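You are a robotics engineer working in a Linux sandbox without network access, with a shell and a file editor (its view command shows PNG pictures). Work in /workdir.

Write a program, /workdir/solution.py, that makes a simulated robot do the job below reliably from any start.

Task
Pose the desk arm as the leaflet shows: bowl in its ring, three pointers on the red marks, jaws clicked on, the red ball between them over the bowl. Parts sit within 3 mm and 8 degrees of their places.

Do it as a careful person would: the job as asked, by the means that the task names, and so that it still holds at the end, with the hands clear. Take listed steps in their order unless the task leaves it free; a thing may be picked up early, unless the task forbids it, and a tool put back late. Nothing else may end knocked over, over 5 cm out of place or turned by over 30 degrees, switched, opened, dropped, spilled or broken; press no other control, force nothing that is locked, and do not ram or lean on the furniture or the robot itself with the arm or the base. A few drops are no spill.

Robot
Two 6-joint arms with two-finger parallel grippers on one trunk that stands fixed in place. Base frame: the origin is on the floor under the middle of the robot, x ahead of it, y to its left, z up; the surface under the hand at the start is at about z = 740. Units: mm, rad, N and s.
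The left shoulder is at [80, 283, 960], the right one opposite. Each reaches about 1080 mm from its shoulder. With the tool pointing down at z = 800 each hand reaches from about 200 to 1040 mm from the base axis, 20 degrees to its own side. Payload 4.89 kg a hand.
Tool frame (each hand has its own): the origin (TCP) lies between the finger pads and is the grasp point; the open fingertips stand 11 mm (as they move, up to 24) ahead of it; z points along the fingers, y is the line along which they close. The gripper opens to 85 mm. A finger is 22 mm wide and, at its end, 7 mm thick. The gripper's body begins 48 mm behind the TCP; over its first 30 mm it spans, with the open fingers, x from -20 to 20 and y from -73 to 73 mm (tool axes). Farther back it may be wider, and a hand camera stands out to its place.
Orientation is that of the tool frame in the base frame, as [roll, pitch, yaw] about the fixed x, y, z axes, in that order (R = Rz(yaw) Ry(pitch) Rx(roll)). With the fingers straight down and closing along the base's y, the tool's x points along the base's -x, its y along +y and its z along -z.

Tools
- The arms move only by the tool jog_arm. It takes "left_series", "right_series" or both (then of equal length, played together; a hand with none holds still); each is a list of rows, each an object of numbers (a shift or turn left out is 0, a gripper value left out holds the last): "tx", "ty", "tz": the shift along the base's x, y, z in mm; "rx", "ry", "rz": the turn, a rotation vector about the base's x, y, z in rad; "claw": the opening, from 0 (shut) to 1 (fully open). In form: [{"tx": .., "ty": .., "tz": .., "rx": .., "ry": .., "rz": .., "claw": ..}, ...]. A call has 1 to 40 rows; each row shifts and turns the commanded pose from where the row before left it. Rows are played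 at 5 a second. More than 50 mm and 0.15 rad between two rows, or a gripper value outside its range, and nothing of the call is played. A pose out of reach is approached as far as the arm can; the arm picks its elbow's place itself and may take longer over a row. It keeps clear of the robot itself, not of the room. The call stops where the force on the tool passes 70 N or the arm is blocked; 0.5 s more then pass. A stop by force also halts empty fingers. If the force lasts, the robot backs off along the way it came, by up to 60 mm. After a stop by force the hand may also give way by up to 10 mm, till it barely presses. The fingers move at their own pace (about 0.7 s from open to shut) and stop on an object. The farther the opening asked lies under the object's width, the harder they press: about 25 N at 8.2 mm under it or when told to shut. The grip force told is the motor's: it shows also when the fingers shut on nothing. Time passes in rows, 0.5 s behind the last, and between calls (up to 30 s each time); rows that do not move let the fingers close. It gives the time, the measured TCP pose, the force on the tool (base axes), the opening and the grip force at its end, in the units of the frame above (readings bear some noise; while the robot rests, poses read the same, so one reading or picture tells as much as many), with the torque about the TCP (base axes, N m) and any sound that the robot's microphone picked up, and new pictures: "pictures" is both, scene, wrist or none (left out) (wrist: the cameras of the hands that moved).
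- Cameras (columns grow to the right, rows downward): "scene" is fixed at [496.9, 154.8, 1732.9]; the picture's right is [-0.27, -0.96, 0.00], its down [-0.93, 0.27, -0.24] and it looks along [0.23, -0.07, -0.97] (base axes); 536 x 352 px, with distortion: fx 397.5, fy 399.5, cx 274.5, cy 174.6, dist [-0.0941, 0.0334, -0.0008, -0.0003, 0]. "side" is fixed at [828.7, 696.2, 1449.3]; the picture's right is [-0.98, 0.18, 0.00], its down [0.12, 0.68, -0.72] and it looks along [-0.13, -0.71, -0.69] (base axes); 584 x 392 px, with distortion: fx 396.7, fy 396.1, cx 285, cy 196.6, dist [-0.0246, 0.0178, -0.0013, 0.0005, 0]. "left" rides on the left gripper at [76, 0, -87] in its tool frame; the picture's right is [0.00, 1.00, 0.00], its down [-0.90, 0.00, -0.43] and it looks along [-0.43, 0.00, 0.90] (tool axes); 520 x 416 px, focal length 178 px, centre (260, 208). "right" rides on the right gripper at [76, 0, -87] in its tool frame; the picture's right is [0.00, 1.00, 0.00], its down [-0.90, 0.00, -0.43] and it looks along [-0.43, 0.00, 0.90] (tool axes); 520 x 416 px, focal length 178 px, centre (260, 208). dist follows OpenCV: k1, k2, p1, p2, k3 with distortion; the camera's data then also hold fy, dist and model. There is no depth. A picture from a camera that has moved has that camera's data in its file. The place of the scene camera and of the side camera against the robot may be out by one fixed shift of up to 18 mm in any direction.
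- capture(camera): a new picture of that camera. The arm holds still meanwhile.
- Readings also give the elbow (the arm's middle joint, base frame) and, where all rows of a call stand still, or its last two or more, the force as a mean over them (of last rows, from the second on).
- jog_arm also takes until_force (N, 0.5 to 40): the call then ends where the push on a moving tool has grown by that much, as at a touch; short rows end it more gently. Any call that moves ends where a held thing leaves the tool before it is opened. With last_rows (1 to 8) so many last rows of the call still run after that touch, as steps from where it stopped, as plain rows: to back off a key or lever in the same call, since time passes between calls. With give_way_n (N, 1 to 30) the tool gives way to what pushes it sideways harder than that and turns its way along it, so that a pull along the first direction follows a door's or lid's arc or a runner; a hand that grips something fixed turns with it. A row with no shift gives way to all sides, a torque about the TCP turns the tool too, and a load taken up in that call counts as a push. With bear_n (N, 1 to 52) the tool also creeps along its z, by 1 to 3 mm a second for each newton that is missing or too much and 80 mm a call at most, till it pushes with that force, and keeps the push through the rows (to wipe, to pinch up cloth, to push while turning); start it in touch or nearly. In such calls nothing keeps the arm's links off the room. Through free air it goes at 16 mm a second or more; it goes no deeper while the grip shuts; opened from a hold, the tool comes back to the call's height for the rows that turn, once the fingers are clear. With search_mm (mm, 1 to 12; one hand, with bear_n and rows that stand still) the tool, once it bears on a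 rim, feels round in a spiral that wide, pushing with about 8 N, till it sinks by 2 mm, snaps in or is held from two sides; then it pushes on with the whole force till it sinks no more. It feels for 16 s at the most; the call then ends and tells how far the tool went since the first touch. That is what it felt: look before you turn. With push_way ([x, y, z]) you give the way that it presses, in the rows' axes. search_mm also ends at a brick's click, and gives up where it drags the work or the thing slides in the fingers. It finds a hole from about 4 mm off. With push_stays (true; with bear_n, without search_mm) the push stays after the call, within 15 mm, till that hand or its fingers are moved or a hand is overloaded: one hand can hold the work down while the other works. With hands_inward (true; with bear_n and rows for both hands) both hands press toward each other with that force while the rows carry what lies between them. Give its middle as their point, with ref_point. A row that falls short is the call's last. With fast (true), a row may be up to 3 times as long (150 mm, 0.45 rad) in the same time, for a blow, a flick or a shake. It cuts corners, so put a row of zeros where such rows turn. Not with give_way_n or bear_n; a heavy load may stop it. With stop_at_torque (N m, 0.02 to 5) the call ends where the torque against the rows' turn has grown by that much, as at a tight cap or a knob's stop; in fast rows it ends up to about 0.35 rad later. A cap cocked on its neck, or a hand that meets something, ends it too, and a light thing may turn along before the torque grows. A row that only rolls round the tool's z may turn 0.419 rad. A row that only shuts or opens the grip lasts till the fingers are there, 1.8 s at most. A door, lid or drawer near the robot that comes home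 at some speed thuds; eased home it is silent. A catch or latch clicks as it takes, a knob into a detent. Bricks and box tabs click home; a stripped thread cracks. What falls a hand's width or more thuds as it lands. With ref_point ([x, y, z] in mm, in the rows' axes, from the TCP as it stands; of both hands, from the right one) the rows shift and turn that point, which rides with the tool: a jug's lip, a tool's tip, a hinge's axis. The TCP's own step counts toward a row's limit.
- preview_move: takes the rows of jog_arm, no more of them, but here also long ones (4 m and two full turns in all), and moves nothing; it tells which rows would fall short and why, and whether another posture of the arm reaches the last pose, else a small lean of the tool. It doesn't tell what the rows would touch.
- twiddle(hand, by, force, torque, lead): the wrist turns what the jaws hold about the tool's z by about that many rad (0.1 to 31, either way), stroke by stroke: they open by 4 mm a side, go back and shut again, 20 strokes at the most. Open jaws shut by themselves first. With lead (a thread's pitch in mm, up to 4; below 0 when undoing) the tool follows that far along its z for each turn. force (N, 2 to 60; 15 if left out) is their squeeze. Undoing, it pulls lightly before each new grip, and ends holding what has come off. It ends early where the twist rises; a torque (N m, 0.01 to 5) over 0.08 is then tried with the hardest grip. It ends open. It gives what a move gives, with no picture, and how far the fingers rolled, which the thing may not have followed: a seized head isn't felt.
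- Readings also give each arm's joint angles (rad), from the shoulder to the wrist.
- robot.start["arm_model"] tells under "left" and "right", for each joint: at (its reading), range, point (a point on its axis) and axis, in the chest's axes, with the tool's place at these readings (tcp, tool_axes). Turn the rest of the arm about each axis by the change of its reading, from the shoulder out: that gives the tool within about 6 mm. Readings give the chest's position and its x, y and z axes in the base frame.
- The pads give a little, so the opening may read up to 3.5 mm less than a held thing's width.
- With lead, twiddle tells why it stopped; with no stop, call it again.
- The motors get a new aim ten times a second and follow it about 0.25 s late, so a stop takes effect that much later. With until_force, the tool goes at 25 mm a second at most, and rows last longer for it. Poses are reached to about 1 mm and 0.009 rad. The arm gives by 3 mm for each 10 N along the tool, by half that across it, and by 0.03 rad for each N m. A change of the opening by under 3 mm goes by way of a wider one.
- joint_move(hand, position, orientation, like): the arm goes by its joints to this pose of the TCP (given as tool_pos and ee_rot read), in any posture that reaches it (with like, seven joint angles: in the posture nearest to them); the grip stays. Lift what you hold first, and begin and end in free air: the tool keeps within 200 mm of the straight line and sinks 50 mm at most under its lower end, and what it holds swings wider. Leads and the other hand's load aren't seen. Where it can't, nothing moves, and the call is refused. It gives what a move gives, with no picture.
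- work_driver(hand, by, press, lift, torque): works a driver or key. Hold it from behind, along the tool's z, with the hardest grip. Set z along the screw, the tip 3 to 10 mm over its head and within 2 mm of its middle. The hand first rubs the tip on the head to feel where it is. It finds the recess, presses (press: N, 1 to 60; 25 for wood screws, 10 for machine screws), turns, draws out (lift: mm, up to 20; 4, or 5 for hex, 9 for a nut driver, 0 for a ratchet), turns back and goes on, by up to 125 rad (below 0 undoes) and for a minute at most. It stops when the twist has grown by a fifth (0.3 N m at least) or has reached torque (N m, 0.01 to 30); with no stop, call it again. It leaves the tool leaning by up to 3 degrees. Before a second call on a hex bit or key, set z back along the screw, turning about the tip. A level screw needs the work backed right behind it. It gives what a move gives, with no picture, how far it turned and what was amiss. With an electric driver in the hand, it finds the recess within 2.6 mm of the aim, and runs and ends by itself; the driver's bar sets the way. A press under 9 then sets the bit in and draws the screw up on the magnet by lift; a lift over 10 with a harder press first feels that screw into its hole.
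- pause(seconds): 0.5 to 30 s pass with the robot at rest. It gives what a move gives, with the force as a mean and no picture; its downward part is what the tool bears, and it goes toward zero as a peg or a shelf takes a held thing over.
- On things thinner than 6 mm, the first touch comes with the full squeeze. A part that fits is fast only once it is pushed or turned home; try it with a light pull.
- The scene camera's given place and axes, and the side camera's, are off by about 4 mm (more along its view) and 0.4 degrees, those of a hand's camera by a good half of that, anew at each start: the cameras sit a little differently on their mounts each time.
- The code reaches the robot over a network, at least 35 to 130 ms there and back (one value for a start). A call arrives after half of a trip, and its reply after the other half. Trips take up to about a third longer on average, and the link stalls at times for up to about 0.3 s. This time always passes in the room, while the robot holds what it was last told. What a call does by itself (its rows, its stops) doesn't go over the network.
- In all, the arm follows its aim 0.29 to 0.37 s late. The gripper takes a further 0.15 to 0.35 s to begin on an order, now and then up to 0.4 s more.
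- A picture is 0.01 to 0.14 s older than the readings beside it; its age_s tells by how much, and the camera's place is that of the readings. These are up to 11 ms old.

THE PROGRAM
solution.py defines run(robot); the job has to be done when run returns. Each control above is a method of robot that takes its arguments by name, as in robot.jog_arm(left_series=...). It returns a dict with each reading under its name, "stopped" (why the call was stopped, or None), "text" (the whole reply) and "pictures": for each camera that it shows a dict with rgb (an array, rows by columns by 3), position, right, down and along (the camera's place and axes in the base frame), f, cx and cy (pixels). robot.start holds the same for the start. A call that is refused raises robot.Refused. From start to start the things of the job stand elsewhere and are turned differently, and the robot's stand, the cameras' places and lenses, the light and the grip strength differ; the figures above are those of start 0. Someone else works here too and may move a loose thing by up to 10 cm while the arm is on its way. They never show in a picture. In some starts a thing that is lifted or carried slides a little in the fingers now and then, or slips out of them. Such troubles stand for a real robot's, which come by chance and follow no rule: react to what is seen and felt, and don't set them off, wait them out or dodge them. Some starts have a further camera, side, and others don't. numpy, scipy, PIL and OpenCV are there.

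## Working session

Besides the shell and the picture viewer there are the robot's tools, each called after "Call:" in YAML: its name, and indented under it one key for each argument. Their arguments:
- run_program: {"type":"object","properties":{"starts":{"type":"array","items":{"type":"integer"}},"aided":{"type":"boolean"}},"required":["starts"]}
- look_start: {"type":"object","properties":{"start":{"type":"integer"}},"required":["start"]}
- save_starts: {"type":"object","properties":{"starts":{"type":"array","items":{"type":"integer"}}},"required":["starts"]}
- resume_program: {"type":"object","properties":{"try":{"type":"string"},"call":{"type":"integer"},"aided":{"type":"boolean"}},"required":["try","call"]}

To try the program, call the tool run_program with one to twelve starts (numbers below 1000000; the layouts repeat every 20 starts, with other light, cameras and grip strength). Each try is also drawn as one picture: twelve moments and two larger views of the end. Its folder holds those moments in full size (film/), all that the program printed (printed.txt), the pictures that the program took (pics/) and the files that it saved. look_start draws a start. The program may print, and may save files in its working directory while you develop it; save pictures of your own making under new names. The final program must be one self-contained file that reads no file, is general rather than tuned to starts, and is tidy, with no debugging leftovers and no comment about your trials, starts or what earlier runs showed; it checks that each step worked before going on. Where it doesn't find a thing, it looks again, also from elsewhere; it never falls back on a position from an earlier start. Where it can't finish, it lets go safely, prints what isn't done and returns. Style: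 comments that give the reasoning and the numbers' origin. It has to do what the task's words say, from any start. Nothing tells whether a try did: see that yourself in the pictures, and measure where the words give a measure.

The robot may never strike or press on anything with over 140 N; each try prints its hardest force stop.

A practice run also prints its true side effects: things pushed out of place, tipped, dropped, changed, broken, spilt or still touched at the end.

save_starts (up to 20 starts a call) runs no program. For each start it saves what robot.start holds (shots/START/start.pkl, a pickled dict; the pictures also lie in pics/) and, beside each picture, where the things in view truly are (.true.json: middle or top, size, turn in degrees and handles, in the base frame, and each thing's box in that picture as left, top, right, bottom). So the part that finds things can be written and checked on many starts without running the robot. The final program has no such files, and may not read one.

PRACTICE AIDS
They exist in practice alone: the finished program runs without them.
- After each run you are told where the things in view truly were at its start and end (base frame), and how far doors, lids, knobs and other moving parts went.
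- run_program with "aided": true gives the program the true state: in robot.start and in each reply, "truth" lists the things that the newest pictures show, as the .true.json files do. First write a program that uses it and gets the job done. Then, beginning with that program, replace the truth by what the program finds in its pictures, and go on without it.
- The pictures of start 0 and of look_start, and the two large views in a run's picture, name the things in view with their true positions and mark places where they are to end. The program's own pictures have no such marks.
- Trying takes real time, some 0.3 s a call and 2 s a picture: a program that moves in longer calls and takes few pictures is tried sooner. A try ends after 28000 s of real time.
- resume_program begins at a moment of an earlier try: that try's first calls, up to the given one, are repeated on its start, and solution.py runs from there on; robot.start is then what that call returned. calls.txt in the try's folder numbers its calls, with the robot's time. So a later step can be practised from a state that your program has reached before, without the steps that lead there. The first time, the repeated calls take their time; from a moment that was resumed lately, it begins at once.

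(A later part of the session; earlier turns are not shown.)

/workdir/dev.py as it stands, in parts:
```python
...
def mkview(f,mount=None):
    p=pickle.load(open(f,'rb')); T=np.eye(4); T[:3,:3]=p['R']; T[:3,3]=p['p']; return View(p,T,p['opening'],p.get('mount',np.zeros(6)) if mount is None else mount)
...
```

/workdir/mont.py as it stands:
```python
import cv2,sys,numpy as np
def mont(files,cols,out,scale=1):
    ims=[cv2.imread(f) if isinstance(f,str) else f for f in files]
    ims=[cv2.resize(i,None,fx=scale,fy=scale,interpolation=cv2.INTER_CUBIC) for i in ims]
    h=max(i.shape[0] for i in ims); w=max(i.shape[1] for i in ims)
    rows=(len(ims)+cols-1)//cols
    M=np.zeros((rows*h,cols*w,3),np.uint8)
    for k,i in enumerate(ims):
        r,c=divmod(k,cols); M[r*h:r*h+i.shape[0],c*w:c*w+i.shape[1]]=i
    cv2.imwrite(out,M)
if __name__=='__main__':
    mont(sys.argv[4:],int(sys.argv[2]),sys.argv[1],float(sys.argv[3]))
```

Call:
run_program:
  starts: [11,3,8,14]
  aided: true

```text
start 11: the program ran to its end; ended at 374 s after 225 calls; force stops 0; side effects: none; picture: runs/010_start11/film.png
truly, at the start (base frame, mm): target bowl middle [820.0, -425.0, 778.0], turned -81.0 degrees; red trial ball middle [915.0, 155.0, 758.0], turned 90.0 degrees; orange jaw middle [652.0, 40.0, 748.0], turned 115.0 degrees; white jaw middle [765.0, 137.0, 748.0], turned 110.0 degrees; arm turntable middle [814.0, -204.0, 794.0], turned to -30.0 degrees (shut -60.0, open 75.0); green bus lead middle [803.0, 451.0, 743.0]; upper arm link middle [851.0, -141.0, 810.0], turned to -0.0 degrees (shut -5.0, open 100.0); green trial ball middle [915.0, 205.0, 758.0], turned 90.0 degrees; green bus plug middle [904.0, 424.0, 747.0], turned -90.0 degrees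; green bus plug middle [904.0, 476.0, 747.0], turned -90.0 degrees; yellow trial ball middle [915.0, 105.0, 758.0], turned 90.0 degrees; white bus lead middle [803.0, 581.0, 743.0]; forearm link middle [892.0, -71.0, 809.0], turned to 0.0 degrees (shut -20.0, open 90.0)
truly, at the end (base frame, mm): target bowl middle [764.0, -11.0, 786.0], turned -83.0 degrees; red trial ball middle [915.0, 155.0, 758.0], turned 90.0 degrees; orange jaw middle [652.0, 40.0, 748.0], turned 115.0 degrees; white jaw middle [765.0, 137.0, 748.0], turned 110.0 degrees
truly, parts that move: arm turntable turns from -60 (shut) to 75 (open) degrees: -30 at the start, -30.3 to 15.1 on the way, 14.7 at the end; upper arm link turns from -5 (shut) to 100 (open) degrees: -0 at the start, -0 to 45.4 on the way, 45.4 at the end; forearm link turns from -20 (shut) to 90 (open) degrees: 0 at the start, -1.5 to 45.8 on the way, 45.5 at the end
156 t256] lead  [-29.54  44.63  44.02] F [ 1.5  2.  -5.9] M [ 0.47 -0.35 -0.01]
[158 t259]   fit lead read_joints [36] [-13.99  44.87  44.47] 0.88 [-14.0, 45.1, 45.0]
[160 t263]   fit lead read_joints [37] [ 2.38 45.16 45.37] 0.88 [2.4, 45.3, 45.4]
[162 t266]   fit lead read_joints [38] [14.89 45.29 45.68] 0.89 [14.9, 45.4, 45.7]
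[164 t268]   fit lead read_joints [39] [15.19 45.52 46.06] 0.89 [15.1, 45.4, 45.8]
[166 t269]   fit lead read_joints [40] [15.06 45.53 46.14] 0.88 [15.0, 45.4, 45.8]
[168 t271]   fit lead read_joints [41] [14.87 45.31 45.81] 0.90 [14.9, 45.4, 45.7]
[170 t273]   fit lead read_joints [42] [14.98 45.37 45.57] 0.90 [15.0, 45.4, 45.6]
[172 t275]   fit lead read_joints [43] [14.82 45.28 45.33] 0.90 [14.8, 45.4, 45.5]
[172 t275] lead  [14.82 45.28 45.33] F [ 1.2 -5.5 -5.6] M [ 0.06 -0.22 -0.02]
[174 t280] release  
[181 t283]   fit measure_joints read_joints [44] [14.83 45.29 45.31] 0.88 [14.7, 45.4, 45.5]
[190 t304]   fit examine fit_thing [46, 47] [-0.55 -1.47 -1.1  -1.28  2.5   0.74] 0.73 
[190 t304] examine orange jaw True [648.33  10.41 738.9 ] rpy [-1.3  2.5 84.7] | rel [  94.23   87.87 -134.63] rpy [ -1.3   2.5 -19.9]
Trouble: there is no room to take hold of the orange jaw
[198 t319]   fit examine fit_thing [48, 49] [-0.29 -0.08  1.41 -0.68  1.07  0.1 ] 0.67 
[198 t319]   fit examine fit_thing [48, 49] [-1.01 -0.51 -0.3   0.47 -0.73  0.7 ] 0.96 
[198 t319] examine orange jaw True [648.32  16.94 739.7 ] rpy [ 0.5 -0.7 84.7] | rel [ 100.55   86.23 -133.83] rpy [  0.5  -0.8 -19.9]
Trouble: there is no room to take hold of the orange jaw
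[206 t334]   fit examine fit_thing [50, 51] [-0.11 -0.21 -0.18 -1.32 -0.08  0.02] 0.96 
[206 t334] examine orange jaw True [648.52  16.81 739.51] rpy [-0.9 -0.8 84.7] | rel [ 100.38   86.07 -134.01] rpy [ -0.8  -0.8 -19.9]
Trouble: there is no room to take hold of the orange jaw
[214 t348]   fit examine fit_thing [52, 53] [ 0.18 -0.12 -0.18 -0.12  0.06  0.03] 0.97 
[214 t348] examine orange jaw True [648.66  16.98 739.34] rpy [-1.  -0.7 84.7] | rel [ 100.5    85.9  -134.19] rpy [ -1.   -0.8 -19.9]
Trouble: there is no room to take hold of the orange jaw
[222 t363]   fit examine fit_thing [54, 55] [ 0.01 -0.03  0.34  0.3   0.27 -0.01] 0.96 
[222 t363] examine orange jaw True [648.68  16.98 739.68] rpy [-0.7 -0.5 84.7] | rel [ 100.5    85.88 -133.84] rpy [ -0.7  -0.5 -19.9]
Trouble: there is no room to take hold of the orange jaw
Not done: the orange jaw onto its post
real 283 cpu 30 pics 56 calls 225

start 3: the program ran to its end; ended at 515 s after 320 calls; force stops 0; side effects: none; picture: runs/010_start3/film.png
truly, at the start (base frame, mm): target bowl middle [841.0, -268.0, 778.0], turned 21.0 degrees; red trial ball middle [865.0, 255.0, 758.0], turned 90.0 degrees; orange jaw middle [605.0, 205.0, 748.0], turned 143.0 degrees; white jaw middle [791.0, 236.0, 748.0], turned -108.0 degrees; green trial ball middle [865.0, 305.0, 758.0], turned 90.0 degrees; arm turntable middle [764.0, -105.0, 794.0], turned to -30.0 degrees (shut -60.0, open 75.0); yellow trial ball middle [865.0, 205.0, 758.0], turned 90.0 degrees; green bus lead middle [753.0, 550.0, 743.0]; upper arm link middle [801.0, -41.0, 810.0], turned to -0.0 degrees (shut -5.0, open 100.0); green bus plug middle [854.0, 524.0, 747.0], turned -90.0 degrees; green bus plug middle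 [854.0, 576.0, 747.0], turned -90.0 degrees; forearm link middle [842.0, 29.0, 809.0], turned to 0.0 degrees (shut -20.0, open 90.0)
truly, at the end (base frame, mm): target bowl middle [714.0, 90.0, 786.0], turned 18.0 degrees; red trial ball middle [865.0, 255.0, 758.0], turned 90.0 degrees; orange jaw middle [700.0, 65.0, 875.0], turned 135.0 degrees; white jaw middle [734.0, 73.0, 877.0], turned 135.0 degrees
truly, parts that move: arm turntable turns from -60 (shut) to 75 (open) degrees: -30 at the start, -30 to 15.6 on the way, 15.3 at the end; upper arm link turns from -5 (shut) to 100 (open) degrees: -0 at the start, -0 to 45.4 on the way, 44.2 at the end; forearm link turns from -20 (shut) to 90 (open) degrees: 0 at the start, -1.6 to 47 on the way, 47 at the end
t still_there fit_thing [61] [ 0.    0.43  0.   -0.    0.   -0.3 ] 0.98 
[261 t426]   fit still_there fit_thing [62] [-0.2   0.26  0.06  0.   -0.   -0.14] 0.94 
[267 t435] pick white jaw  [-2.07 -0.49 26.93] rpy [179.8   0.4  -0.2] op 18.1
[268 t441]     jog_arm None ['heard: pop']
[269 t441]   fit g check_hold [63] [-0.31  0.17  0.36 -0.03 -0.22  0.16] 0.89 
[269 t441] check_hold  [-2.42 -0.32 27.28] rpy [179.7   0.2  -0. ] op 18.1
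[272 t446]        [ 0.57  0.63 14.1 ] [-0.62 -0.35 -0.5 ]
[273 t447]        [-0.49  0.93 13.3 ] [0.61 1.08 1.  ]
[274 t448]        [-0.41  0.49 10.8 ] [ 0.08  0.29 -0.7 ]
[275 t450]        [ 0.44 -0.58  9.9 ] [ 0.22  0.04 -1.1 ]
[276 t451]        [ 0.43 -0.58  8.  ] [-0.26 -0.55  0.1 ]
[277 t452]        [-0.39  0.58  6.  ] [ 0.01 -0.73  0.5 ]
[278 t453]        [0.74 0.17 4.3 ] [-0.21 -0.77  0.5 ]
[279 t455]        [0.67 0.29 3.  ] [ 3.82 -0.44  0.89]
[280 t456]        [0.52 0.12 2.  ] [5.23 0.52 0.89]
[281 t458]        [0.52 0.12 1.6 ] [ 5.31 -0.33  1.29]
[282 t459]        [0.08 0.04 0.9 ] [ 7.97 -0.45  1.89]
[284 t462]        [ 0.41 -0.26 -0.1 ] [ 5.87 -0.91  0.29]
[285 t463]        [ 0.27 -0.02 -0.3 ] [ 9.16 -1.41  0.39]
[286 t465]        [ 0.24 -0.11 -0.6 ] [7.6  0.07 0.39]
[287 t466]        [ 0.16 -0.4  -1.  ] [ 8.38 -1.6   0.79]
[288 t467]        [ 0.01 -0.57 -1.3 ] [10.87 -0.84  1.99]
[290 t470]        [ 0.02 -0.15 -1.4 ] [ 8.34 -2.11  0.59]
[291 t472]        [-0.17 -0.1  -2.2 ] [ 8.31 -0.34  1.19]
[292 t473]        [-0.12  0.09 -2.7 ] [ 8.09 -1.52  2.79]
[293 t475] lower -3.2974024316320083 [-0.16 -0.14 -3.3 ] F [-1.9  8.5  1.4]
[295 t480] release  
[301 t487]   fit examine fit_thing [64, 65] [ 0.38 -0.56 -1.01  0.06  3.09 -0.02] 0.97 
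[301 t487] examine white jaw True [741.53  51.77 869.29] rpy [ -0.    2.5 105.6] | rel [ 0.53 -0.41 -4.33] rpy [-0.   2.6  0. ]
Trouble: there is no room to take hold of the white jaw
[309 t497]   fit examine fit_thing [66, 67] [-0.02  0.05  0.4  -0.17 -0.06  0.01] 0.95 
[309 t497] examine white jaw True [741.48  51.75 869.69] rpy [ -0.2   2.5 105.6] | rel [ 0.52 -0.35 -3.93] rpy [-0.2  2.5  0.1]
Trouble: there is no room to take hold of the white jaw
[317 t506]   fit examine fit_thing [68, 69] [-0.13 -0.18 -0.52  0.11  0.03  0.03] 0.97 
[317 t506] examine white jaw True [741.7   51.65 869.18] rpy [ -0.1   2.5 105.6] | rel [ 0.38 -0.53 -4.44] rpy [-0.1  2.6  0.1]
Trouble: there is no room to take hold of the white jaw
Not done: the white jaw onto its post
real 399 cpu 35 pics 70 calls 320

start 8: the program ran to its end; ended at 725 s after 453 calls; force stops 0; side effects: none; picture: runs/010_start8/film.png
truly, at the start (base frame, mm): target bowl middle [948.0, -307.0, 778.0], turned -84.0 degrees; red trial ball middle [915.0, 305.0, 758.0], turned 90.0 degrees; orange jaw middle [696.0, 262.0, 748.0], turned 137.0 degrees; white jaw middle [806.0, 295.0, 748.0], turned 121.0 degrees; arm turntable middle [814.0, -55.0, 794.0], turned to -30.0 degrees (shut -60.0, open 75.0); green trial ball middle [915.0, 355.0, 758.0], turned 90.0 degrees; yellow trial ball middle [915.0, 255.0, 758.0], turned 90.0 degrees; forearm link middle [892.0, 79.0, 809.0], turned to 0.0 degrees (shut -20.0, open 90.0); upper arm link middle [851.0, 9.0, 810.0], turned to -0.0 degrees (shut -5.0, open 100.0); green bus lead middle [803.0, 600.0, 743.0]
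truly, at the end (base frame, mm): target bowl middle [763.0, 137.0, 786.0], turned -86.0 degrees; red trial ball middle [763.0, 137.0, 886.0], turned 106.0 degrees; orange jaw middle [751.0, 115.0, 879.0], turned 135.0 degrees; white jaw middle [785.0, 123.0, 879.0], turned 135.0 degrees
truly, parts that move: arm turntable turns from -60 (shut) to 75 (open) degrees: -30 at the start, -30.3 to 15.7 on the way, 15.1 at the end; forearm link turns from -20 (shut) to 90 (open) degrees: 0 at the start, -1.1 to 46.3 on the way, 45.8 at the end; upper arm link turns from -5 (shut) to 100 (open) degrees: -0 at the start, -0.1 to 45.9 on the way, 44.6 at the end
[15.0, 45.4, 45.9]
[306 t493]   fit lead read_joints [69] [15.   45.11 45.93] 0.81 [15.1, 45.2, 45.8]
[308 t495]   fit lead read_joints [70] [15.16 45.09 45.77] 0.84 [15.3, 45.1, 45.7]
[310 t496]   fit lead read_joints [71] [14.93 44.72 45.05] 0.83 [15.2, 45.0, 45.5]
[310 t496] lead  [14.93 44.72 45.05] F [ 3.3 -4.6 -1.5] M [-0.18 -0.25  0.18]
[312 t502] release  
[318 t513]   fit measure_joints read_joints [72, 73] [15.13 44.77 45.11] 0.90 [15.2, 45.0, 45.4]
[328 t535]   fit examine fit_thing [75, 76] [-0.42  0.34  4.74  0.   -0.    0.  ] 1.00 
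[328 t535] examine red ball True [914.81 305.16 757.74] rpy [ 0. -0.  0.] | rel [ 122.8  -191.27 -128.12] rpy [   0.3    0.1 -105.2]
[332 t544]   fit still_there fit_thing [77] [-0.4  -0.15  0.02  0.    0.    0.01] 1.00 
[334 t547]   fit still_there fit_thing [78] [-0.84 -0.14 -0.07 -0.   -0.    0.  ] 1.00 
[337 t552] pick red ball  [-0.05  0.25 16.66] rpy [-179.7    0.1 -180. ] op 25.8
[339 t557]   fit g check_hold [79] [ 0.88  0.16  0.53 -0.    0.67 -0.  ] 1.00 
[339 t557] check_hold  [ 0.84  0.41 17.2 ] rpy [-179.7   -0.6 -180. ] op 25.8
[351 t575] lower -0.4705414357315476 [-0.31  0.32 -0.47] F [-0.1 -0.8  0.2]
[353 t579] release  
[359 t587]   fit examine fit_thing [80, 81] [-1.31  0.28  3.15 -0.    0.   -0.  ] 0.57 
[359 t587]   fit examine fit_thing [80, 81] [0. 0. 0. 0. 0. 0.] 0.00 
[359 t587]   fit examine fit_thing [80, 81] [0. 0. 0. 0. 0. 0.] 0.00 
[359 t587]   fit examine fit_thing [80, 81] [0. 0. 0. 0. 0. 0.] 0.00 
[359 t587] examine red ball False 
[363 t592] examine red ball False 
[369 t599] examine red ball False 
[372 t602] examine red ball False 
[378 t612] examine red ball False 
Trouble: the red ball was not found
[384 t622] examine red ball False 
[388 t625] examine red ball False 
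[391 t629] examine red ball False 
[394 t632] examine red ball False 
[400 t643] examine red ball False 
Trouble: the red ball was not found
[406 t652] examine red ball False 
[410 t655] examine red ball False 
[413 t659] examine red ball False 
[416 t662] examine red ball False 
[422 t673] examine red ball False 
Trouble: the red ball was not found
[428 t682] examine red ball False 
[435 t691] examine red ball False 
[438 t697] examine red ball False 
[441 t700] examine red ball False 
[450 t715]   fit examine fit_thing [106, 107] [ 0.08 -0.99 -1.08  0.   -0.   -0.  ] 0.22 
[450 t715] examine red ball False 
Trouble: the red ball was not found
Not done: the red ball onto the pegs
real 551 cpu 52 pics 108 calls 453

start 14: the program ran to its end; ended at 231 s after 133 calls; force stops 0; side effects: none; picture: runs/010_start14/film.png
truly, at the start (base frame, mm): target bowl middle [733.0, -291.0, 778.0], turned -9.0 degrees; red trial ball middle [715.0, 205.0, 758.0], turned 90.0 degrees; orange jaw middle [447.0, 129.0, 748.0], turned 104.0 degrees; white jaw middle [584.0, 174.0, 748.0], turned 120.0 degrees; arm turntable middle [614.0, -155.0, 794.0], turned to -30.0 degrees (shut -60.0, open 75.0); upper arm link middle [651.0, -91.0, 810.0], turned to -0.0 degrees (shut -5.0, open 100.0); forearm link middle [692.0, -21.0, 809.0], turned to 0.0 degrees (shut -20.0, open 90.0); green trial ball middle [715.0, 255.0, 758.0], turned 90.0 degrees; yellow trial ball middle [715.0, 155.0, 758.0], turned 90.0 degrees; green bus lead middle [603.0, 500.0, 743.0]; green bus plug middle [704.0, 474.0, 747.0], turned -90.0 degrees; green bus plug middle [704.0, 526.0, 747.0], turned -90.0 degrees
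truly, at the end (base frame, mm): target bowl middle [733.0, -291.0, 778.0], turned -9.0 degrees; red trial ball middle [715.0, 205.0, 758.0], turned 90.0 degrees; orange jaw middle [447.0, 129.0, 748.0], turned 104.0 degrees; white jaw middle [584.0, 174.0, 748.0], turned 120.0 degrees; upper arm link middle [651.0, -91.0, 810.0], turned to -0.0 degrees (shut -5.0, open 100.0); forearm link middle [692.0, -21.0, 809.0], turned to 0.0 degrees (shut -20.0, open 90.0); arm turntable middle [614.0, -155.0, 794.0], turned to -30.0 degrees (shut -60.0, open 75.0); yellow trial ball middle [715.0, 155.0, 758.0], turned 90.0 degrees; leaflet middle [905.0, 154.0, 873.0], turned -83.0 degrees; green trial ball middle [715.0, 255.0, 758.0], turned 90.0 degrees; green bus lead middle [603.0, 500.0, 743.0]; white bus lead middle [603.0, 630.0, 743.0]; red wire reel middle [995.0, -130.0, 759.0], turned -90.0 degrees; black wire reel middle [995.0, -205.0, 759.0], turned -87.0 degrees
truly, parts that move: arm turntable turns from -60 (shut) to 75 (open) degrees: -30 at the start, -30 to -30 on the way, -30 at the end; upper arm link turns from -5 (shut) to 100 (open) degrees: -0 at the start, -0 to -0 on the way, -0 at the end; forearm link turns from -20 (shut) to 90 (open) degrees: 0 at the start, 0 to 0 on the way, 0 at the end
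0.56 
[35 t65]   fit g calibrate [6, 7, 8, 9, 10] [ -1.15   2.33  -0.14   0.54   0.07   0.2    0.25  -0.08   0.73  -0.2  -29.62  -0.5   -0.89] 0.21 [-30.0, -0.0, 0.0]
[35 t65] calibrate False [641.15  26.92 740.  ] rpy [   0.     0.  -179.8]
[35 t65]   fit use board_guesses [0] [9.33 9.35 0.17] 0.41 
[38 t74]   fit use board_guesses [11] [-0.47 -0.69  0.33] 0.87 
[53 t102]   fit g calibrate [12, 13, 14, 15, 16] [  0.34   0.09  -0.84  -0.4   -0.01  -0.03   1.83  -2.6   -0.03  -0.13 -30.     0.01   0.51] 0.41 [-30.0, -0.0, 0.0]
[53 t102] calibrate False [ 619.53 -154.69  740.  ] rpy [0.  0.  0.3]
[53 t102]   fit use board_guesses [11] [-0.22  0.46  0.38] 0.62 
[68 t130]   fit g calibrate [17, 18, 19, 20, 21] [ -2.14   2.84  -0.47   0.52   0.07   0.62  -0.89  -0.18   0.03  -0.71 -29.73   0.93   1.95] 0.24 [-30.0, -0.0, 0.0]
[68 t130] calibrate False [640.22  25.54 740.  ] rpy [   0.     0.  -179.6]
[68 t130]   fit use board_guesses [11] [ 5.48 -5.22 -2.67] 0.64 
[81 t130] calibrate False [916.58 326.45 740.  ] rpy [  0.    0.  -44.7]
[84 t140]   fit use board_guesses [22] [ 1.5  -1.71 -2.83] 0.32 
[84 t140]   fit use board_guesses [22] [ 0.32 -0.17 -0.34] 0.88 
[99 t169]   fit g calibrate [23, 24, 25, 26, 27] [  0.   0.   0.   0.   0.   0.   0.   0.   0.   0. -30.   0.  -0.] 0.33 [-30.0, -0.0, 0.0]
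[99 t169] calibrate False [ 620.32 -154.17  740.  ] rpy [ 0.   0.  -0.3]
[99 t169]   fit use board_guesses [22] [ 0.58  1.12 -2.39] 0.33 
[103 t174]   fit use board_guesses [28] [-0.43  1.93  0.16] 0.84 
[118 t202]   fit g calibrate [29, 30, 31, 32, 33] [ -0.01  -0.09  -1.05  -0.38   0.     0.04   1.62  -1.27  -0.42   0.01 -29.98   0.15   0.65] 0.38 [-30.0, -0.0, 0.0]
[118 t202] calibrate False [ 619.57 -156.07  740.  ] rpy [0.  0.  0.2]
[118 t202]   fit use board_guesses [28] [-0.62 -2.46  0.18] 0.67 
[133 t230]   fit g calibrate [34, 35, 36, 37, 38] [  1.16   1.98  -0.35   0.34  -0.    -0.55   1.05  -0.24  -0.06   0.55 -29.29   1.26   1.58] 0.23 [-30.0, -0.0, 0.0]
[133 t230] calibrate False [640.62  24.46 740.  ] rpy [   0.     0.  -179.8]
[133 t230]   fit use board_guesses [28] [ 9.11 -3.18  0.33] 0.30 
Traceback (most recent call last):
  File "solution.py", line 1025, in run
    try: _run(robot)
         ~~~~^^^^^^^
  File "solution.py", line 962, in run
    job.use(job.right)
    ~~~~~~~^^^^^^^^^^^
  File "solution.py", line 650, in use
    raise Trouble("the board was not found")
<run_path>.Trouble: the board was not found

real 184 cpu 31 pics 39 calls 133
```

```bash
cd /workdir; grep -v "fit lead" runs/010_start3/printed.txt | cut -c1-190 | sed -n 1,75p; sed -n 266,270p runs/010_start3/calls.txt | cut -c1-600
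```

```text
[5 t9]   fit use board_guesses [0] [-0.01 -2.37  0.2 ] 0.78 
[20 t38]   fit g calibrate [1, 2, 3, 4, 5] [ -2.64   1.19   5.88   0.56   0.23   0.28  -1.93  -1.43   1.02   0.06 -29.99   0.25   0.46] 0.93 [-30.0, -0.0, 0.0]
[20 t38] calibrate True [ 766.06 -105.81  741.02] rpy [0.  0.  0.3]
[29 t53]   fit examine fit_thing [7, 8] [-1.82 -1.57  0.79  0.03  0.28 -0.  ] 0.96 
[29 t53] examine bowl True [ 841.7  -268.66  740.79] rpy [0.  0.3 0. ] | rel [ 126.29 -355.29   -8.23] rpy [ 0.   0.3 -0.3]
[33 t63]   fit still_there fit_thing [9] [ 0.26  0.57  0.03 -0.01 -0.01  0.04] 0.98 
[35 t66]   fit still_there fit_thing [10] [ 0.11  0.72  0.05 -0.03  0.    0.06] 0.89 
[41 t75] pick bowl  [ -0.37 -42.75  84.64] rpy [-179.8  -15.2  -90. ] op 5.1
[43 t82]   fit g check_hold [11] [ 1.58  0.46 -0.74 -0.94  0.16  0.13] 0.92 
[43 t82] check_hold  [  1.5  -41.17  84.59] rpy [-180.   -16.1  -89.8] op 5.1
[45 t84]   fit g check_hold [12] [ 0.27  0.13  0.48  0.15 -0.08 -0.31] 0.89 
[45 t84] check_hold  [  1.45 -41.22  84.96] rpy [-179.9  -15.9  -90.2] op 5.1
[61 t107] lower -0.48501702110002043 [-0.61 -0.74 -0.49] F [-0.1  1.1  2.1]
[63 t111] release  
[69 t121]   fit examine fit_thing [13, 14] [-0.09  0.17  0.26 -0.2   0.28  0.  ] 0.98 
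[69 t121] examine bowl True [713.17  85.46 748.88] rpy [-0.3  0.2  0.1] | rel [-0.62 -0.58 -0.14] rpy [-0.3  0.2 -0.1]
[87 t157]   fit g calibrate [15, 16, 17, 18, 19] [ -1.66   1.34   3.54  -0.03  -0.21   0.06  -1.13   1.06  -0.91  -0.15 -30.02   0.27   0.5 ] 0.93 [-30.0, -0.0, 0.0]
[87 t157] calibrate True [ 764.93 -104.76  740.11] rpy [0.  0.  0.1]
[93 t170]   fit measure_joints read_joints [20, 21] [-29.91   0.17   0.19] 0.87 [-30.0, -0.0, 0.0]
[118 t208] lead  [-30.09  44.85  -0.01] F [-0.5 -2.7 -5.7] M [ 0.44 -0.19 -0.1 ]
[132 t225] lead  [-29.94  44.9   44.55] F [ 3.4  9.1 -7.2] M [ 0.78 -0.47 -0.19]
[150 t245] lead  [15.26 45.34 45.5 ] F [ 3.3 -2.4 -1.4] M [-0.11  0.09  0.3 ]
[152 t251] release  
[158 t259]   fit measure_joints read_joints [43, 44] [15.43 45.23 45.15] 0.88 [15.3, 45.3, 45.3]
[167 t278]   fit examine fit_thing [46, 47] [-0.41 -0.91  0.11 -1.03 -0.06 -1.05] 0.93 
[167 t278] examine orange jaw True [612.93 183.12 740.11] rpy [ -1.   -0.1 112.9] | rel [ 161.36   50.3  -133.73] rpy [-1.   0.   7.4]
[171 t287]   fit still_there fit_thing [48] [ 0.06  0.05 -0.05 -0.    0.   -0.14] 0.97 
[173 t290]   fit still_there fit_thing [49] [-0.4   0.28 -0.14  0.01 -0.   -0.2 ] 0.94 
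[178 t297] pick orange jaw  [-1.96  0.77 27.21] rpy [180.    0.2  -0.2] op 18.0
[180 t302]   fit g check_hold [50] [ 0.05 -0.72 -0.46 -0.03 -0.52 -0.09] 0.91 
[180 t302] check_hold  [-2.01  0.05 26.73] rpy [179.9  -0.3  -0.3] op 18.0
[183 t307]        [-0.35  0.59 14.14] [-0.87  0.24  0.2 ]
[184 t308]        [-0.35  0.59 13.14] [ 0.44 -0.64 -0.  ]
[185 t309]        [-0.23  0.66 11.94] [-0.18  0.47 -0.2 ]
[186 t311]        [-0.47 -0.21  9.84] [-0.04 -0.51  0.8 ]
[188 t314]        [-0.21 -0.38  7.84] [-0.18  0.47  0.  ]
[189 t315]        [-0.5  -0.3   6.74] [-0.16  0.56 -0.3 ]
[190 t316]        [-0.44  0.3   4.74] [ 0.05  0.92 -1.  ]
[191 t318]        [-0.02 -0.03  3.74] [-0.5  -0.69 -0.9 ]
[192 t319]        [ 0.37 -0.13  3.74] [-2.97  0.51 -1.6 ]
[193 t320]        [0.02 0.48 2.24] [-0.25 -0.14  0.3 ]
[194 t322]        [-0.11  0.41  1.44] [-0.16  0.15  1.  ]
[196 t325]        [-0.2   0.44  0.94] [-0.21  1.1   2.2 ]
[198 t328]     jog_arm None ['heard: snap']
[198 t328]        [ 0.06  0.26 -0.26] [ 0.33  0.43 -1.  ]
[198 t328] lower -0.25913898336045804 [-0.27 -0.01 -0.26] F [-0.5  0.2 -1. ]
[200 t332] release  
[206 t340]   fit examine fit_thing [51, 52] [ 0.21  0.35 -0.4   0.51  0.5  -0.54] 0.96 
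[206 t340] examine orange jaw True [704.23  41.03 872.97] rpy [  0.1   0.6 105. ] | rel [ 0.18  0.41 -0.65] rpy [ 0.1  0.7 -0.6]
[215 t356]   fit examine fit_thing [54, 55] [ 0.21  1.01  0.58  0.4  -0.4   0.33] 0.92 
[215 t356] examine white jaw True [805.95 252.73 740.58] rpy [   0.4   -0.4 -137.7] | rel [ 176.7  -116.32 -133.28] rpy [  0.5  -0.4 116.8]
[219 t362]   fit still_there fit_thing [56] [-0.4   0.06 -0.03 -0.    0.    0.22] 0.94 
[221 t366]   fit still_there fit_thing [57] [-0.22  0.03 -0.13  0.   -0.    0.06] 0.93 
[227 t374] pick white jaw  [-1.63 -0.29 27.21] rpy [179.9  -0.2   0.3] op 17.9
[229 t381]   fit g check_hold [58] [ 0.25 -0.26  0.18 -0.02 -0.49 -0.39] 0.90 
[229 t381] check_hold  [-1.48 -0.54 27.38] rpy [179.9  -0.7  -0.1] op 17.9
[232 t386]        [ 0.47 -0.69 12.48] [ 0.09 -0.44 -0.3 ]
[233 t388]        [ 0.34 -0.76 10.28] [ 0.49  0.28 -0.1 ]
[234 t389]        [0.59 0.52 8.08] [-0.14 -0.48 -0.8 ]
[235 t390]        [0.46 0.45 6.18] [0.11 0.39 0.1 ]
[236 t391]        [0.04 0.05 6.08] [ 0.8   1.75 -0.4 ]
[237 t393]        [-0.43 -0.13  4.38] [3.17 0.57 0.6 ]
[238 t394]        [-0.06 -0.65  3.08] [0.65 1.58 0.1 ]
[239 t395]        [ 0.01 -0.78  1.98] [0.59 0.25 0.2 ]
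[240 t397]        [-0.34 -0.16  1.08] [ 2.21 -1.76  0.2 ]
[241 t398]        [-0.24 -0.19  0.68] [3.72 0.31 1.09]
[242 t399]        [-0.14 -0.21  0.68] [0.93 0.36 0.3 ]
[243 t401]        [0.1  0.65 0.08] [ 0.12 -2.94  0.4 ]
[244 t402]        [ 0.15  0.85 -0.22] [ 1.1  -1.65  1.  ]
[245 t403]        [ 0.15  0.12 -0.02] [1.37 0.45 1.  ]
[246 t405]        [ 0.37  0.16 -0.62] [1.26 0.79 0.7 ]
[247 t406]     jog_arm None ['heard: snap']
[247 t406]        [ 0.49  0.23 -1.72] [3.53 1.51 1.  ]
[247 t406] lower -1.7178162689286864 [-0.36  0.42 -1.72] F [-2.4  3.   1. ]
[249 t410] release  
266 433.3 s jog_arm
267 435.0 s jog_arm
268 440.7 s jog_arm
269 440.8 s capture
270 442.3 s jog_arm
```

```bash
cd /workdir; grep -v "fit lead" runs/010_start8/printed.txt | cut -c1-190 | sed -n 1,92p; cat > t17.py <<'EOF'
exec(open('dev.py').read())
ims=[]
for f in ('010_start3/v063','010_start3/v064','010_start3/v065','010_start8/v079','010_start8/v080','010_start8/v081'):
    v=mkview(f'runs/{f}.pkl'); c=(160,130,360,330) if f[-2:] in('63','79') else (160,30,360,230)
    ims.append(cv2.resize((255*(v.rgb.clip(0,255)/255)**.7).astype(np.uint8)[c[1]:c[3],c[0]:c[2],::-1],None,fx=3,fy=3,interpolation=cv2.INTER_CUBIC))
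mont(ims,3,'v/m.png')
EOF
python3 t17.py
```

```text
[5 t8]   fit use board_guesses [0] [ 0.1  -1.84  0.23] 0.88 
[23 t36]   fit g calibrate [1, 2, 3, 4, 5] [  1.82   0.67  -1.68  -0.    -0.11  -0.06  -0.32  -0.13   0.8    0.01 -29.92   0.28   0.6 ] 0.96 [-30.0, -0.0, 0.0]
[23 t36] calibrate True [815.78 -55.97 740.8 ] rpy [0.  0.  0.2]
[34 t51]   fit examine fit_thing [7, 8] [-4.67 -0.39  0.67 -0.05  0.03 -0.  ] 0.96 
[34 t51] examine bowl True [ 948.54 -307.61  740.67] rpy [-0.  0. -0.] | rel [ 183.1  -444.29   -8.13] rpy [-0.   0.  -0.2]
[38 t57]   fit still_there fit_thing [9] [-0.24  0.05 -0.03  0.   -0.    0.06] 0.93 
[40 t60]   fit still_there fit_thing [10] [-0.23 -0.11  0.23 -0.02 -0.02 -0.15] 0.88 
[46 t69] pick bowl  [  0.54 -43.63  83.92] rpy [-180.   -15.4  -89.7] op 4.5
[48 t77]   fit g check_hold [11] [ 2.15  1.82 -1.06 -0.82 -0.25  0.24] 0.95 
[48 t77] check_hold  [  2.57 -40.83  83.48] rpy [-179.7  -16.2  -89.5] op 4.5
[50 t78]   fit g check_hold [12] [ 0.3   0.07 -0.23  0.02 -0.07 -0.63] 0.93 
[50 t78] check_hold  [  2.34 -40.8   83.24] rpy [-179.7  -16.2  -90.1] op 4.5
[64 t99] lower 0.06192063940488879 [-1.07 -0.19  0.06] F [-0.2 -0.6  3.2]
[66 t103] release  
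[72 t114]   fit examine fit_thing [13, 14] [ 0.84 -0.2  -0.03 -0.16 -0.23  0.  ] 0.96 
[72 t114] examine bowl True [763.21 135.27 748.71] rpy [-0.4 -0.1  0.4] | rel [-0.37 -0.64 -0.09] rpy [-0.4 -0.1  0.2]
[90 t149]   fit g calibrate [15, 16, 17, 18, 19] [ -2.12  -0.2    0.26  -0.04   0.09   0.05  -1.13   0.9   -1.28  -0.14 -30.     0.24   0.46] 0.93 [-30.0, -0.0, 0.0]
[90 t149] calibrate True [814.65 -55.08 739.52] rpy [0.  0.  0.1]
[96 t162]   fit measure_joints read_joints [20, 21] [-29.9    0.26   0.34] 0.89 [-30.0, -0.0, 0.0]
[121 t199] lead  [-30.09  44.84  -0.26] F [ -4.7  -3.7 -18.7] M [ 0.61 -0.18 -0.03]
[139 t220] lead  [-29.81  44.44  44.01] F [ 1.4  5.9 -9.3] M [ 0.74 -0.34 -0.27]
[145 t230] lead  [15.01 45.26 44.95] F [-1.3  5.1 -1.9] M [0.65 0.42 0.04]
[147 t235] release  
[153 t244]   fit measure_joints read_joints [40, 41] [15.32 46.03 44.55] 0.93 [15.3, 45.9, 44.8]
[166 t265] lead  [15.23 45.33 45.1 ] F [ 1.4 -3.   0. ] M [ 0.05 -0.06  0.04]
[166 t265] lead  [15.23 45.33 45.1 ] F [ 1.4 -3.   0. ] M [ 0.05 -0.06  0.04]
[166 t265] lead  [15.23 45.33 45.1 ] F [ 1.4 -3.   0. ] M [ 0.05 -0.06  0.04]
[168 t270] release  
[174 t279]   fit measure_joints read_joints [43, 44] [15.47 45.4  44.63] 0.91 [15.4, 45.2, 44.9]
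[183 t297]   fit examine fit_thing [46, 47] [-1.24 -1.83 -0.33 -0.88  0.01 -1.06] 0.93 
[183 t297] examine orange jaw True [701.35 239.71 739.67] rpy [ -0.9   0.  106.9] | rel [ 156.13   11.02 -136.73] rpy [-0.9  0.8  1.4]
[187 t307]   fit still_there fit_thing [48] [ 0.05  0.02 -0.04  0.    0.    0.04] 0.96 
[189 t310]   fit still_there fit_thing [49] [ 0.14  0.14 -0.01  0.01  0.   -0.02] 0.95 
[195 t319] pick orange jaw  [-2.49 -0.21 26.42] rpy [-179.9   -0.1   -0.3] op 17.9
[197 t323]   fit g check_hold [50] [ 0.1   0.02 -0.09 -0.01 -0.07  0.1 ] 0.96 
[197 t323] check_hold  [-2.4  -0.19 26.33] rpy [-179.9   -0.1   -0.1] op 17.9
[200 t328]        [ 0.01  0.33 13.05] [-0.58  0.16  0.01]
[201 t329]        [-0.    0.33 12.25] [-0.4   0.01  0.71]
[203 t333]        [0.09 0.4  9.95] [ 0.75  0.1  -0.01]
[204 t334]        [0.19 0.06 9.25] [-0.14 -0.89  0.4 ]
[205 t335]        [0.16 0.06 6.85] [-0.05 -0.92  0.1 ]
[206 t337]        [0.09 0.59 6.25] [ 2.14 -1.63 -0.13]
[207 t338]        [0.38 0.61 4.05] [ 0.71 -0.41 -0.31]
[208 t339]        [0.28 0.32 2.95] [ 0.55  0.47 -0.01]
[209 t341]        [ 0.33 -0.22  2.05] [2.06 0.67 0.27]
[210 t342]        [ 0.19 -0.29  1.25] [3.11 2.15 1.46]
[212 t345]        [ 0.24 -0.09  0.95] [ 2.17  0.01 -1.03]
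[213 t346]        [0.27 0.   0.95] [ 2.47  0.35 -1.03]
[214 t348]        [ 0.16 -0.38  0.45] [ 5.26 -0.21  1.83]
[216 t351]        [ 0.23 -0.09 -0.05] [5.75 0.79 1.72]
[218 t354]     jog_arm None ['heard: snap']
[218 t354]        [ 0.3   0.2  -1.05] [ 7.31 -0.27  1.2 ]
[218 t354] lower -1.046852758272962 [-0.27  0.25 -1.05] F [-1.7  7.1  1.3]
[220 t359] release  
[226 t367]   fit examine fit_thing [51, 52] [-0.19  0.22 -0.02 -0.26  1.47 -0.19] 0.95 
[226 t367] examine orange jaw True [754.05  90.57 873.21] rpy [ -0.5   0.6 105.5] | rel [ 0.14  0.29 -1.08] rpy [-0.5  1.4 -0. ]
[235 t384]   fit examine fit_thing [54, 55] [ 0.56 -0.8  -0.71 -0.48 -0.16  1.01] 0.92 
[235 t384] examine white jaw True [808.02 272.38 739.29] rpy [-0.5 -0.2 91. ] | rel [ 158.98  -62.51 -137.15] rpy [ -0.7   0.6 -14.6]
[239 t394]   fit still_there fit_thing [56] [ 0.1   0.18 -0.03  0.    0.    0.07] 0.96 
[241 t397]   fit still_there fit_thing [57] [0.23 0.13 0.06 0.01 0.   0.1 ] 0.96 
[247 t406] pick white jaw  [-2.08  0.42 26.31] rpy [-179.9    0.    -0.3] op 18.2
[249 t410]   fit g check_hold [58] [ 0.62 -0.54 -0.56 -0.03  0.14  0.16] 0.95 
[249 t410] check_hold  [-1.43 -0.12 25.75] rpy [-179.9    0.2   -0.2] op 18.2
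[252 t415]        [ 0.7  -0.93 13.05] [ 0.53 -0.35  0.59]
[253 t416]        [-0.26  0.89 11.86] [-0.31  0.4  -0.5 ]
[254 t418]        [-0.3   0.47  9.76] [ 0.75  0.83 -0.31]
[255 t419]        [ 0.63 -0.21  7.85] [ 1.98  0.07 -0.83]
[256 t420]        [ 0.8  -0.26  6.85] [-0.28  0.08  0.5 ]
[257 t422]        [0.54 0.01 4.95] [2.77 0.27 0.06]
[258 t423]        [ 0.42 -0.37  3.85] [ 4.36 -0.07  1.44]
[259 t424]        [ 0.51 -0.4   3.05] [ 5.03 -0.26  0.93]
[260 t426]        [0.53 0.11 1.85] [ 4.21 -1.28 -0.16]
[261 t427]        [0.52 0.11 0.85] [ 4.2  -0.23  0.94]
[262 t428]        [0.44 0.23 0.55] [ 6.04 -1.47  0.92]
[263 t430]        [0.47 0.33 0.45] [ 5.7  -1.17  0.02]
[264 t431]        [ 0.21 -0.22  0.15] [ 8.2  -0.83  1.89]
[266 t434]        [ 0.08 -0.29 -0.25] [ 7.02 -0.19  1.11]
[267 t436]        [ 0.42 -0.18 -0.45] [ 5.93 -1.54  1.62]
[268 t437]        [ 0.44 -0.08 -0.85] [ 6.78 -1.47  2.01]
[270 t440]     jog_arm None ['heard: snap']
[270 t440]        [ 0.35 -0.37 -1.75] [ 9.27 -0.39  2.78]
[270 t440] lower -1.7443066061175614 [ 0.26  0.46 -1.74] F [-2.1  9.   2.9]
[272 t445] release  
[278 t453]   fit examine fit_thing [59, 60] [-0.58  0.38  0.11 -0.18  1.56 -0.23] 0.95 
[278 t453] examine white jaw True [791.07 100.53 872.64] rpy [ -0.3   0.7 105.5] | rel [-0.21 -0.05 -1.64] rpy [-0.3  1.5 -0. ]
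[284 t462]   fit measure_joints read_joints [61, 62] [15.51 45.45 46.01] 0.89 [15.5, 45.4, 46.2]
[292 t481] lead  [15.51 45.45 46.01] F [-1.3  0.8  0.4] M [ 0.11 -0.7   0.11]
[296 t484] lead  [15.48 44.88 45.56] F [ 0.1 -1.   0.2] M [ 0.08 -0.78  0.06]
[310 t496] lead  [14.93 44.72 45.05] F [ 3.3 -4.6 -1.5] M [-0.18 -0.25  0.18]
[312 t502] release  
[318 t513]   fit measure_joints read_joints [72, 73] [15.13 44.77 45.11] 0.90 [15.2, 45.0, 45.4]
[328 t535]   fit examine fit_thing [75, 76] [-0.42  0.34  4.74  0.   -0.    0.  ] 1.00 
```

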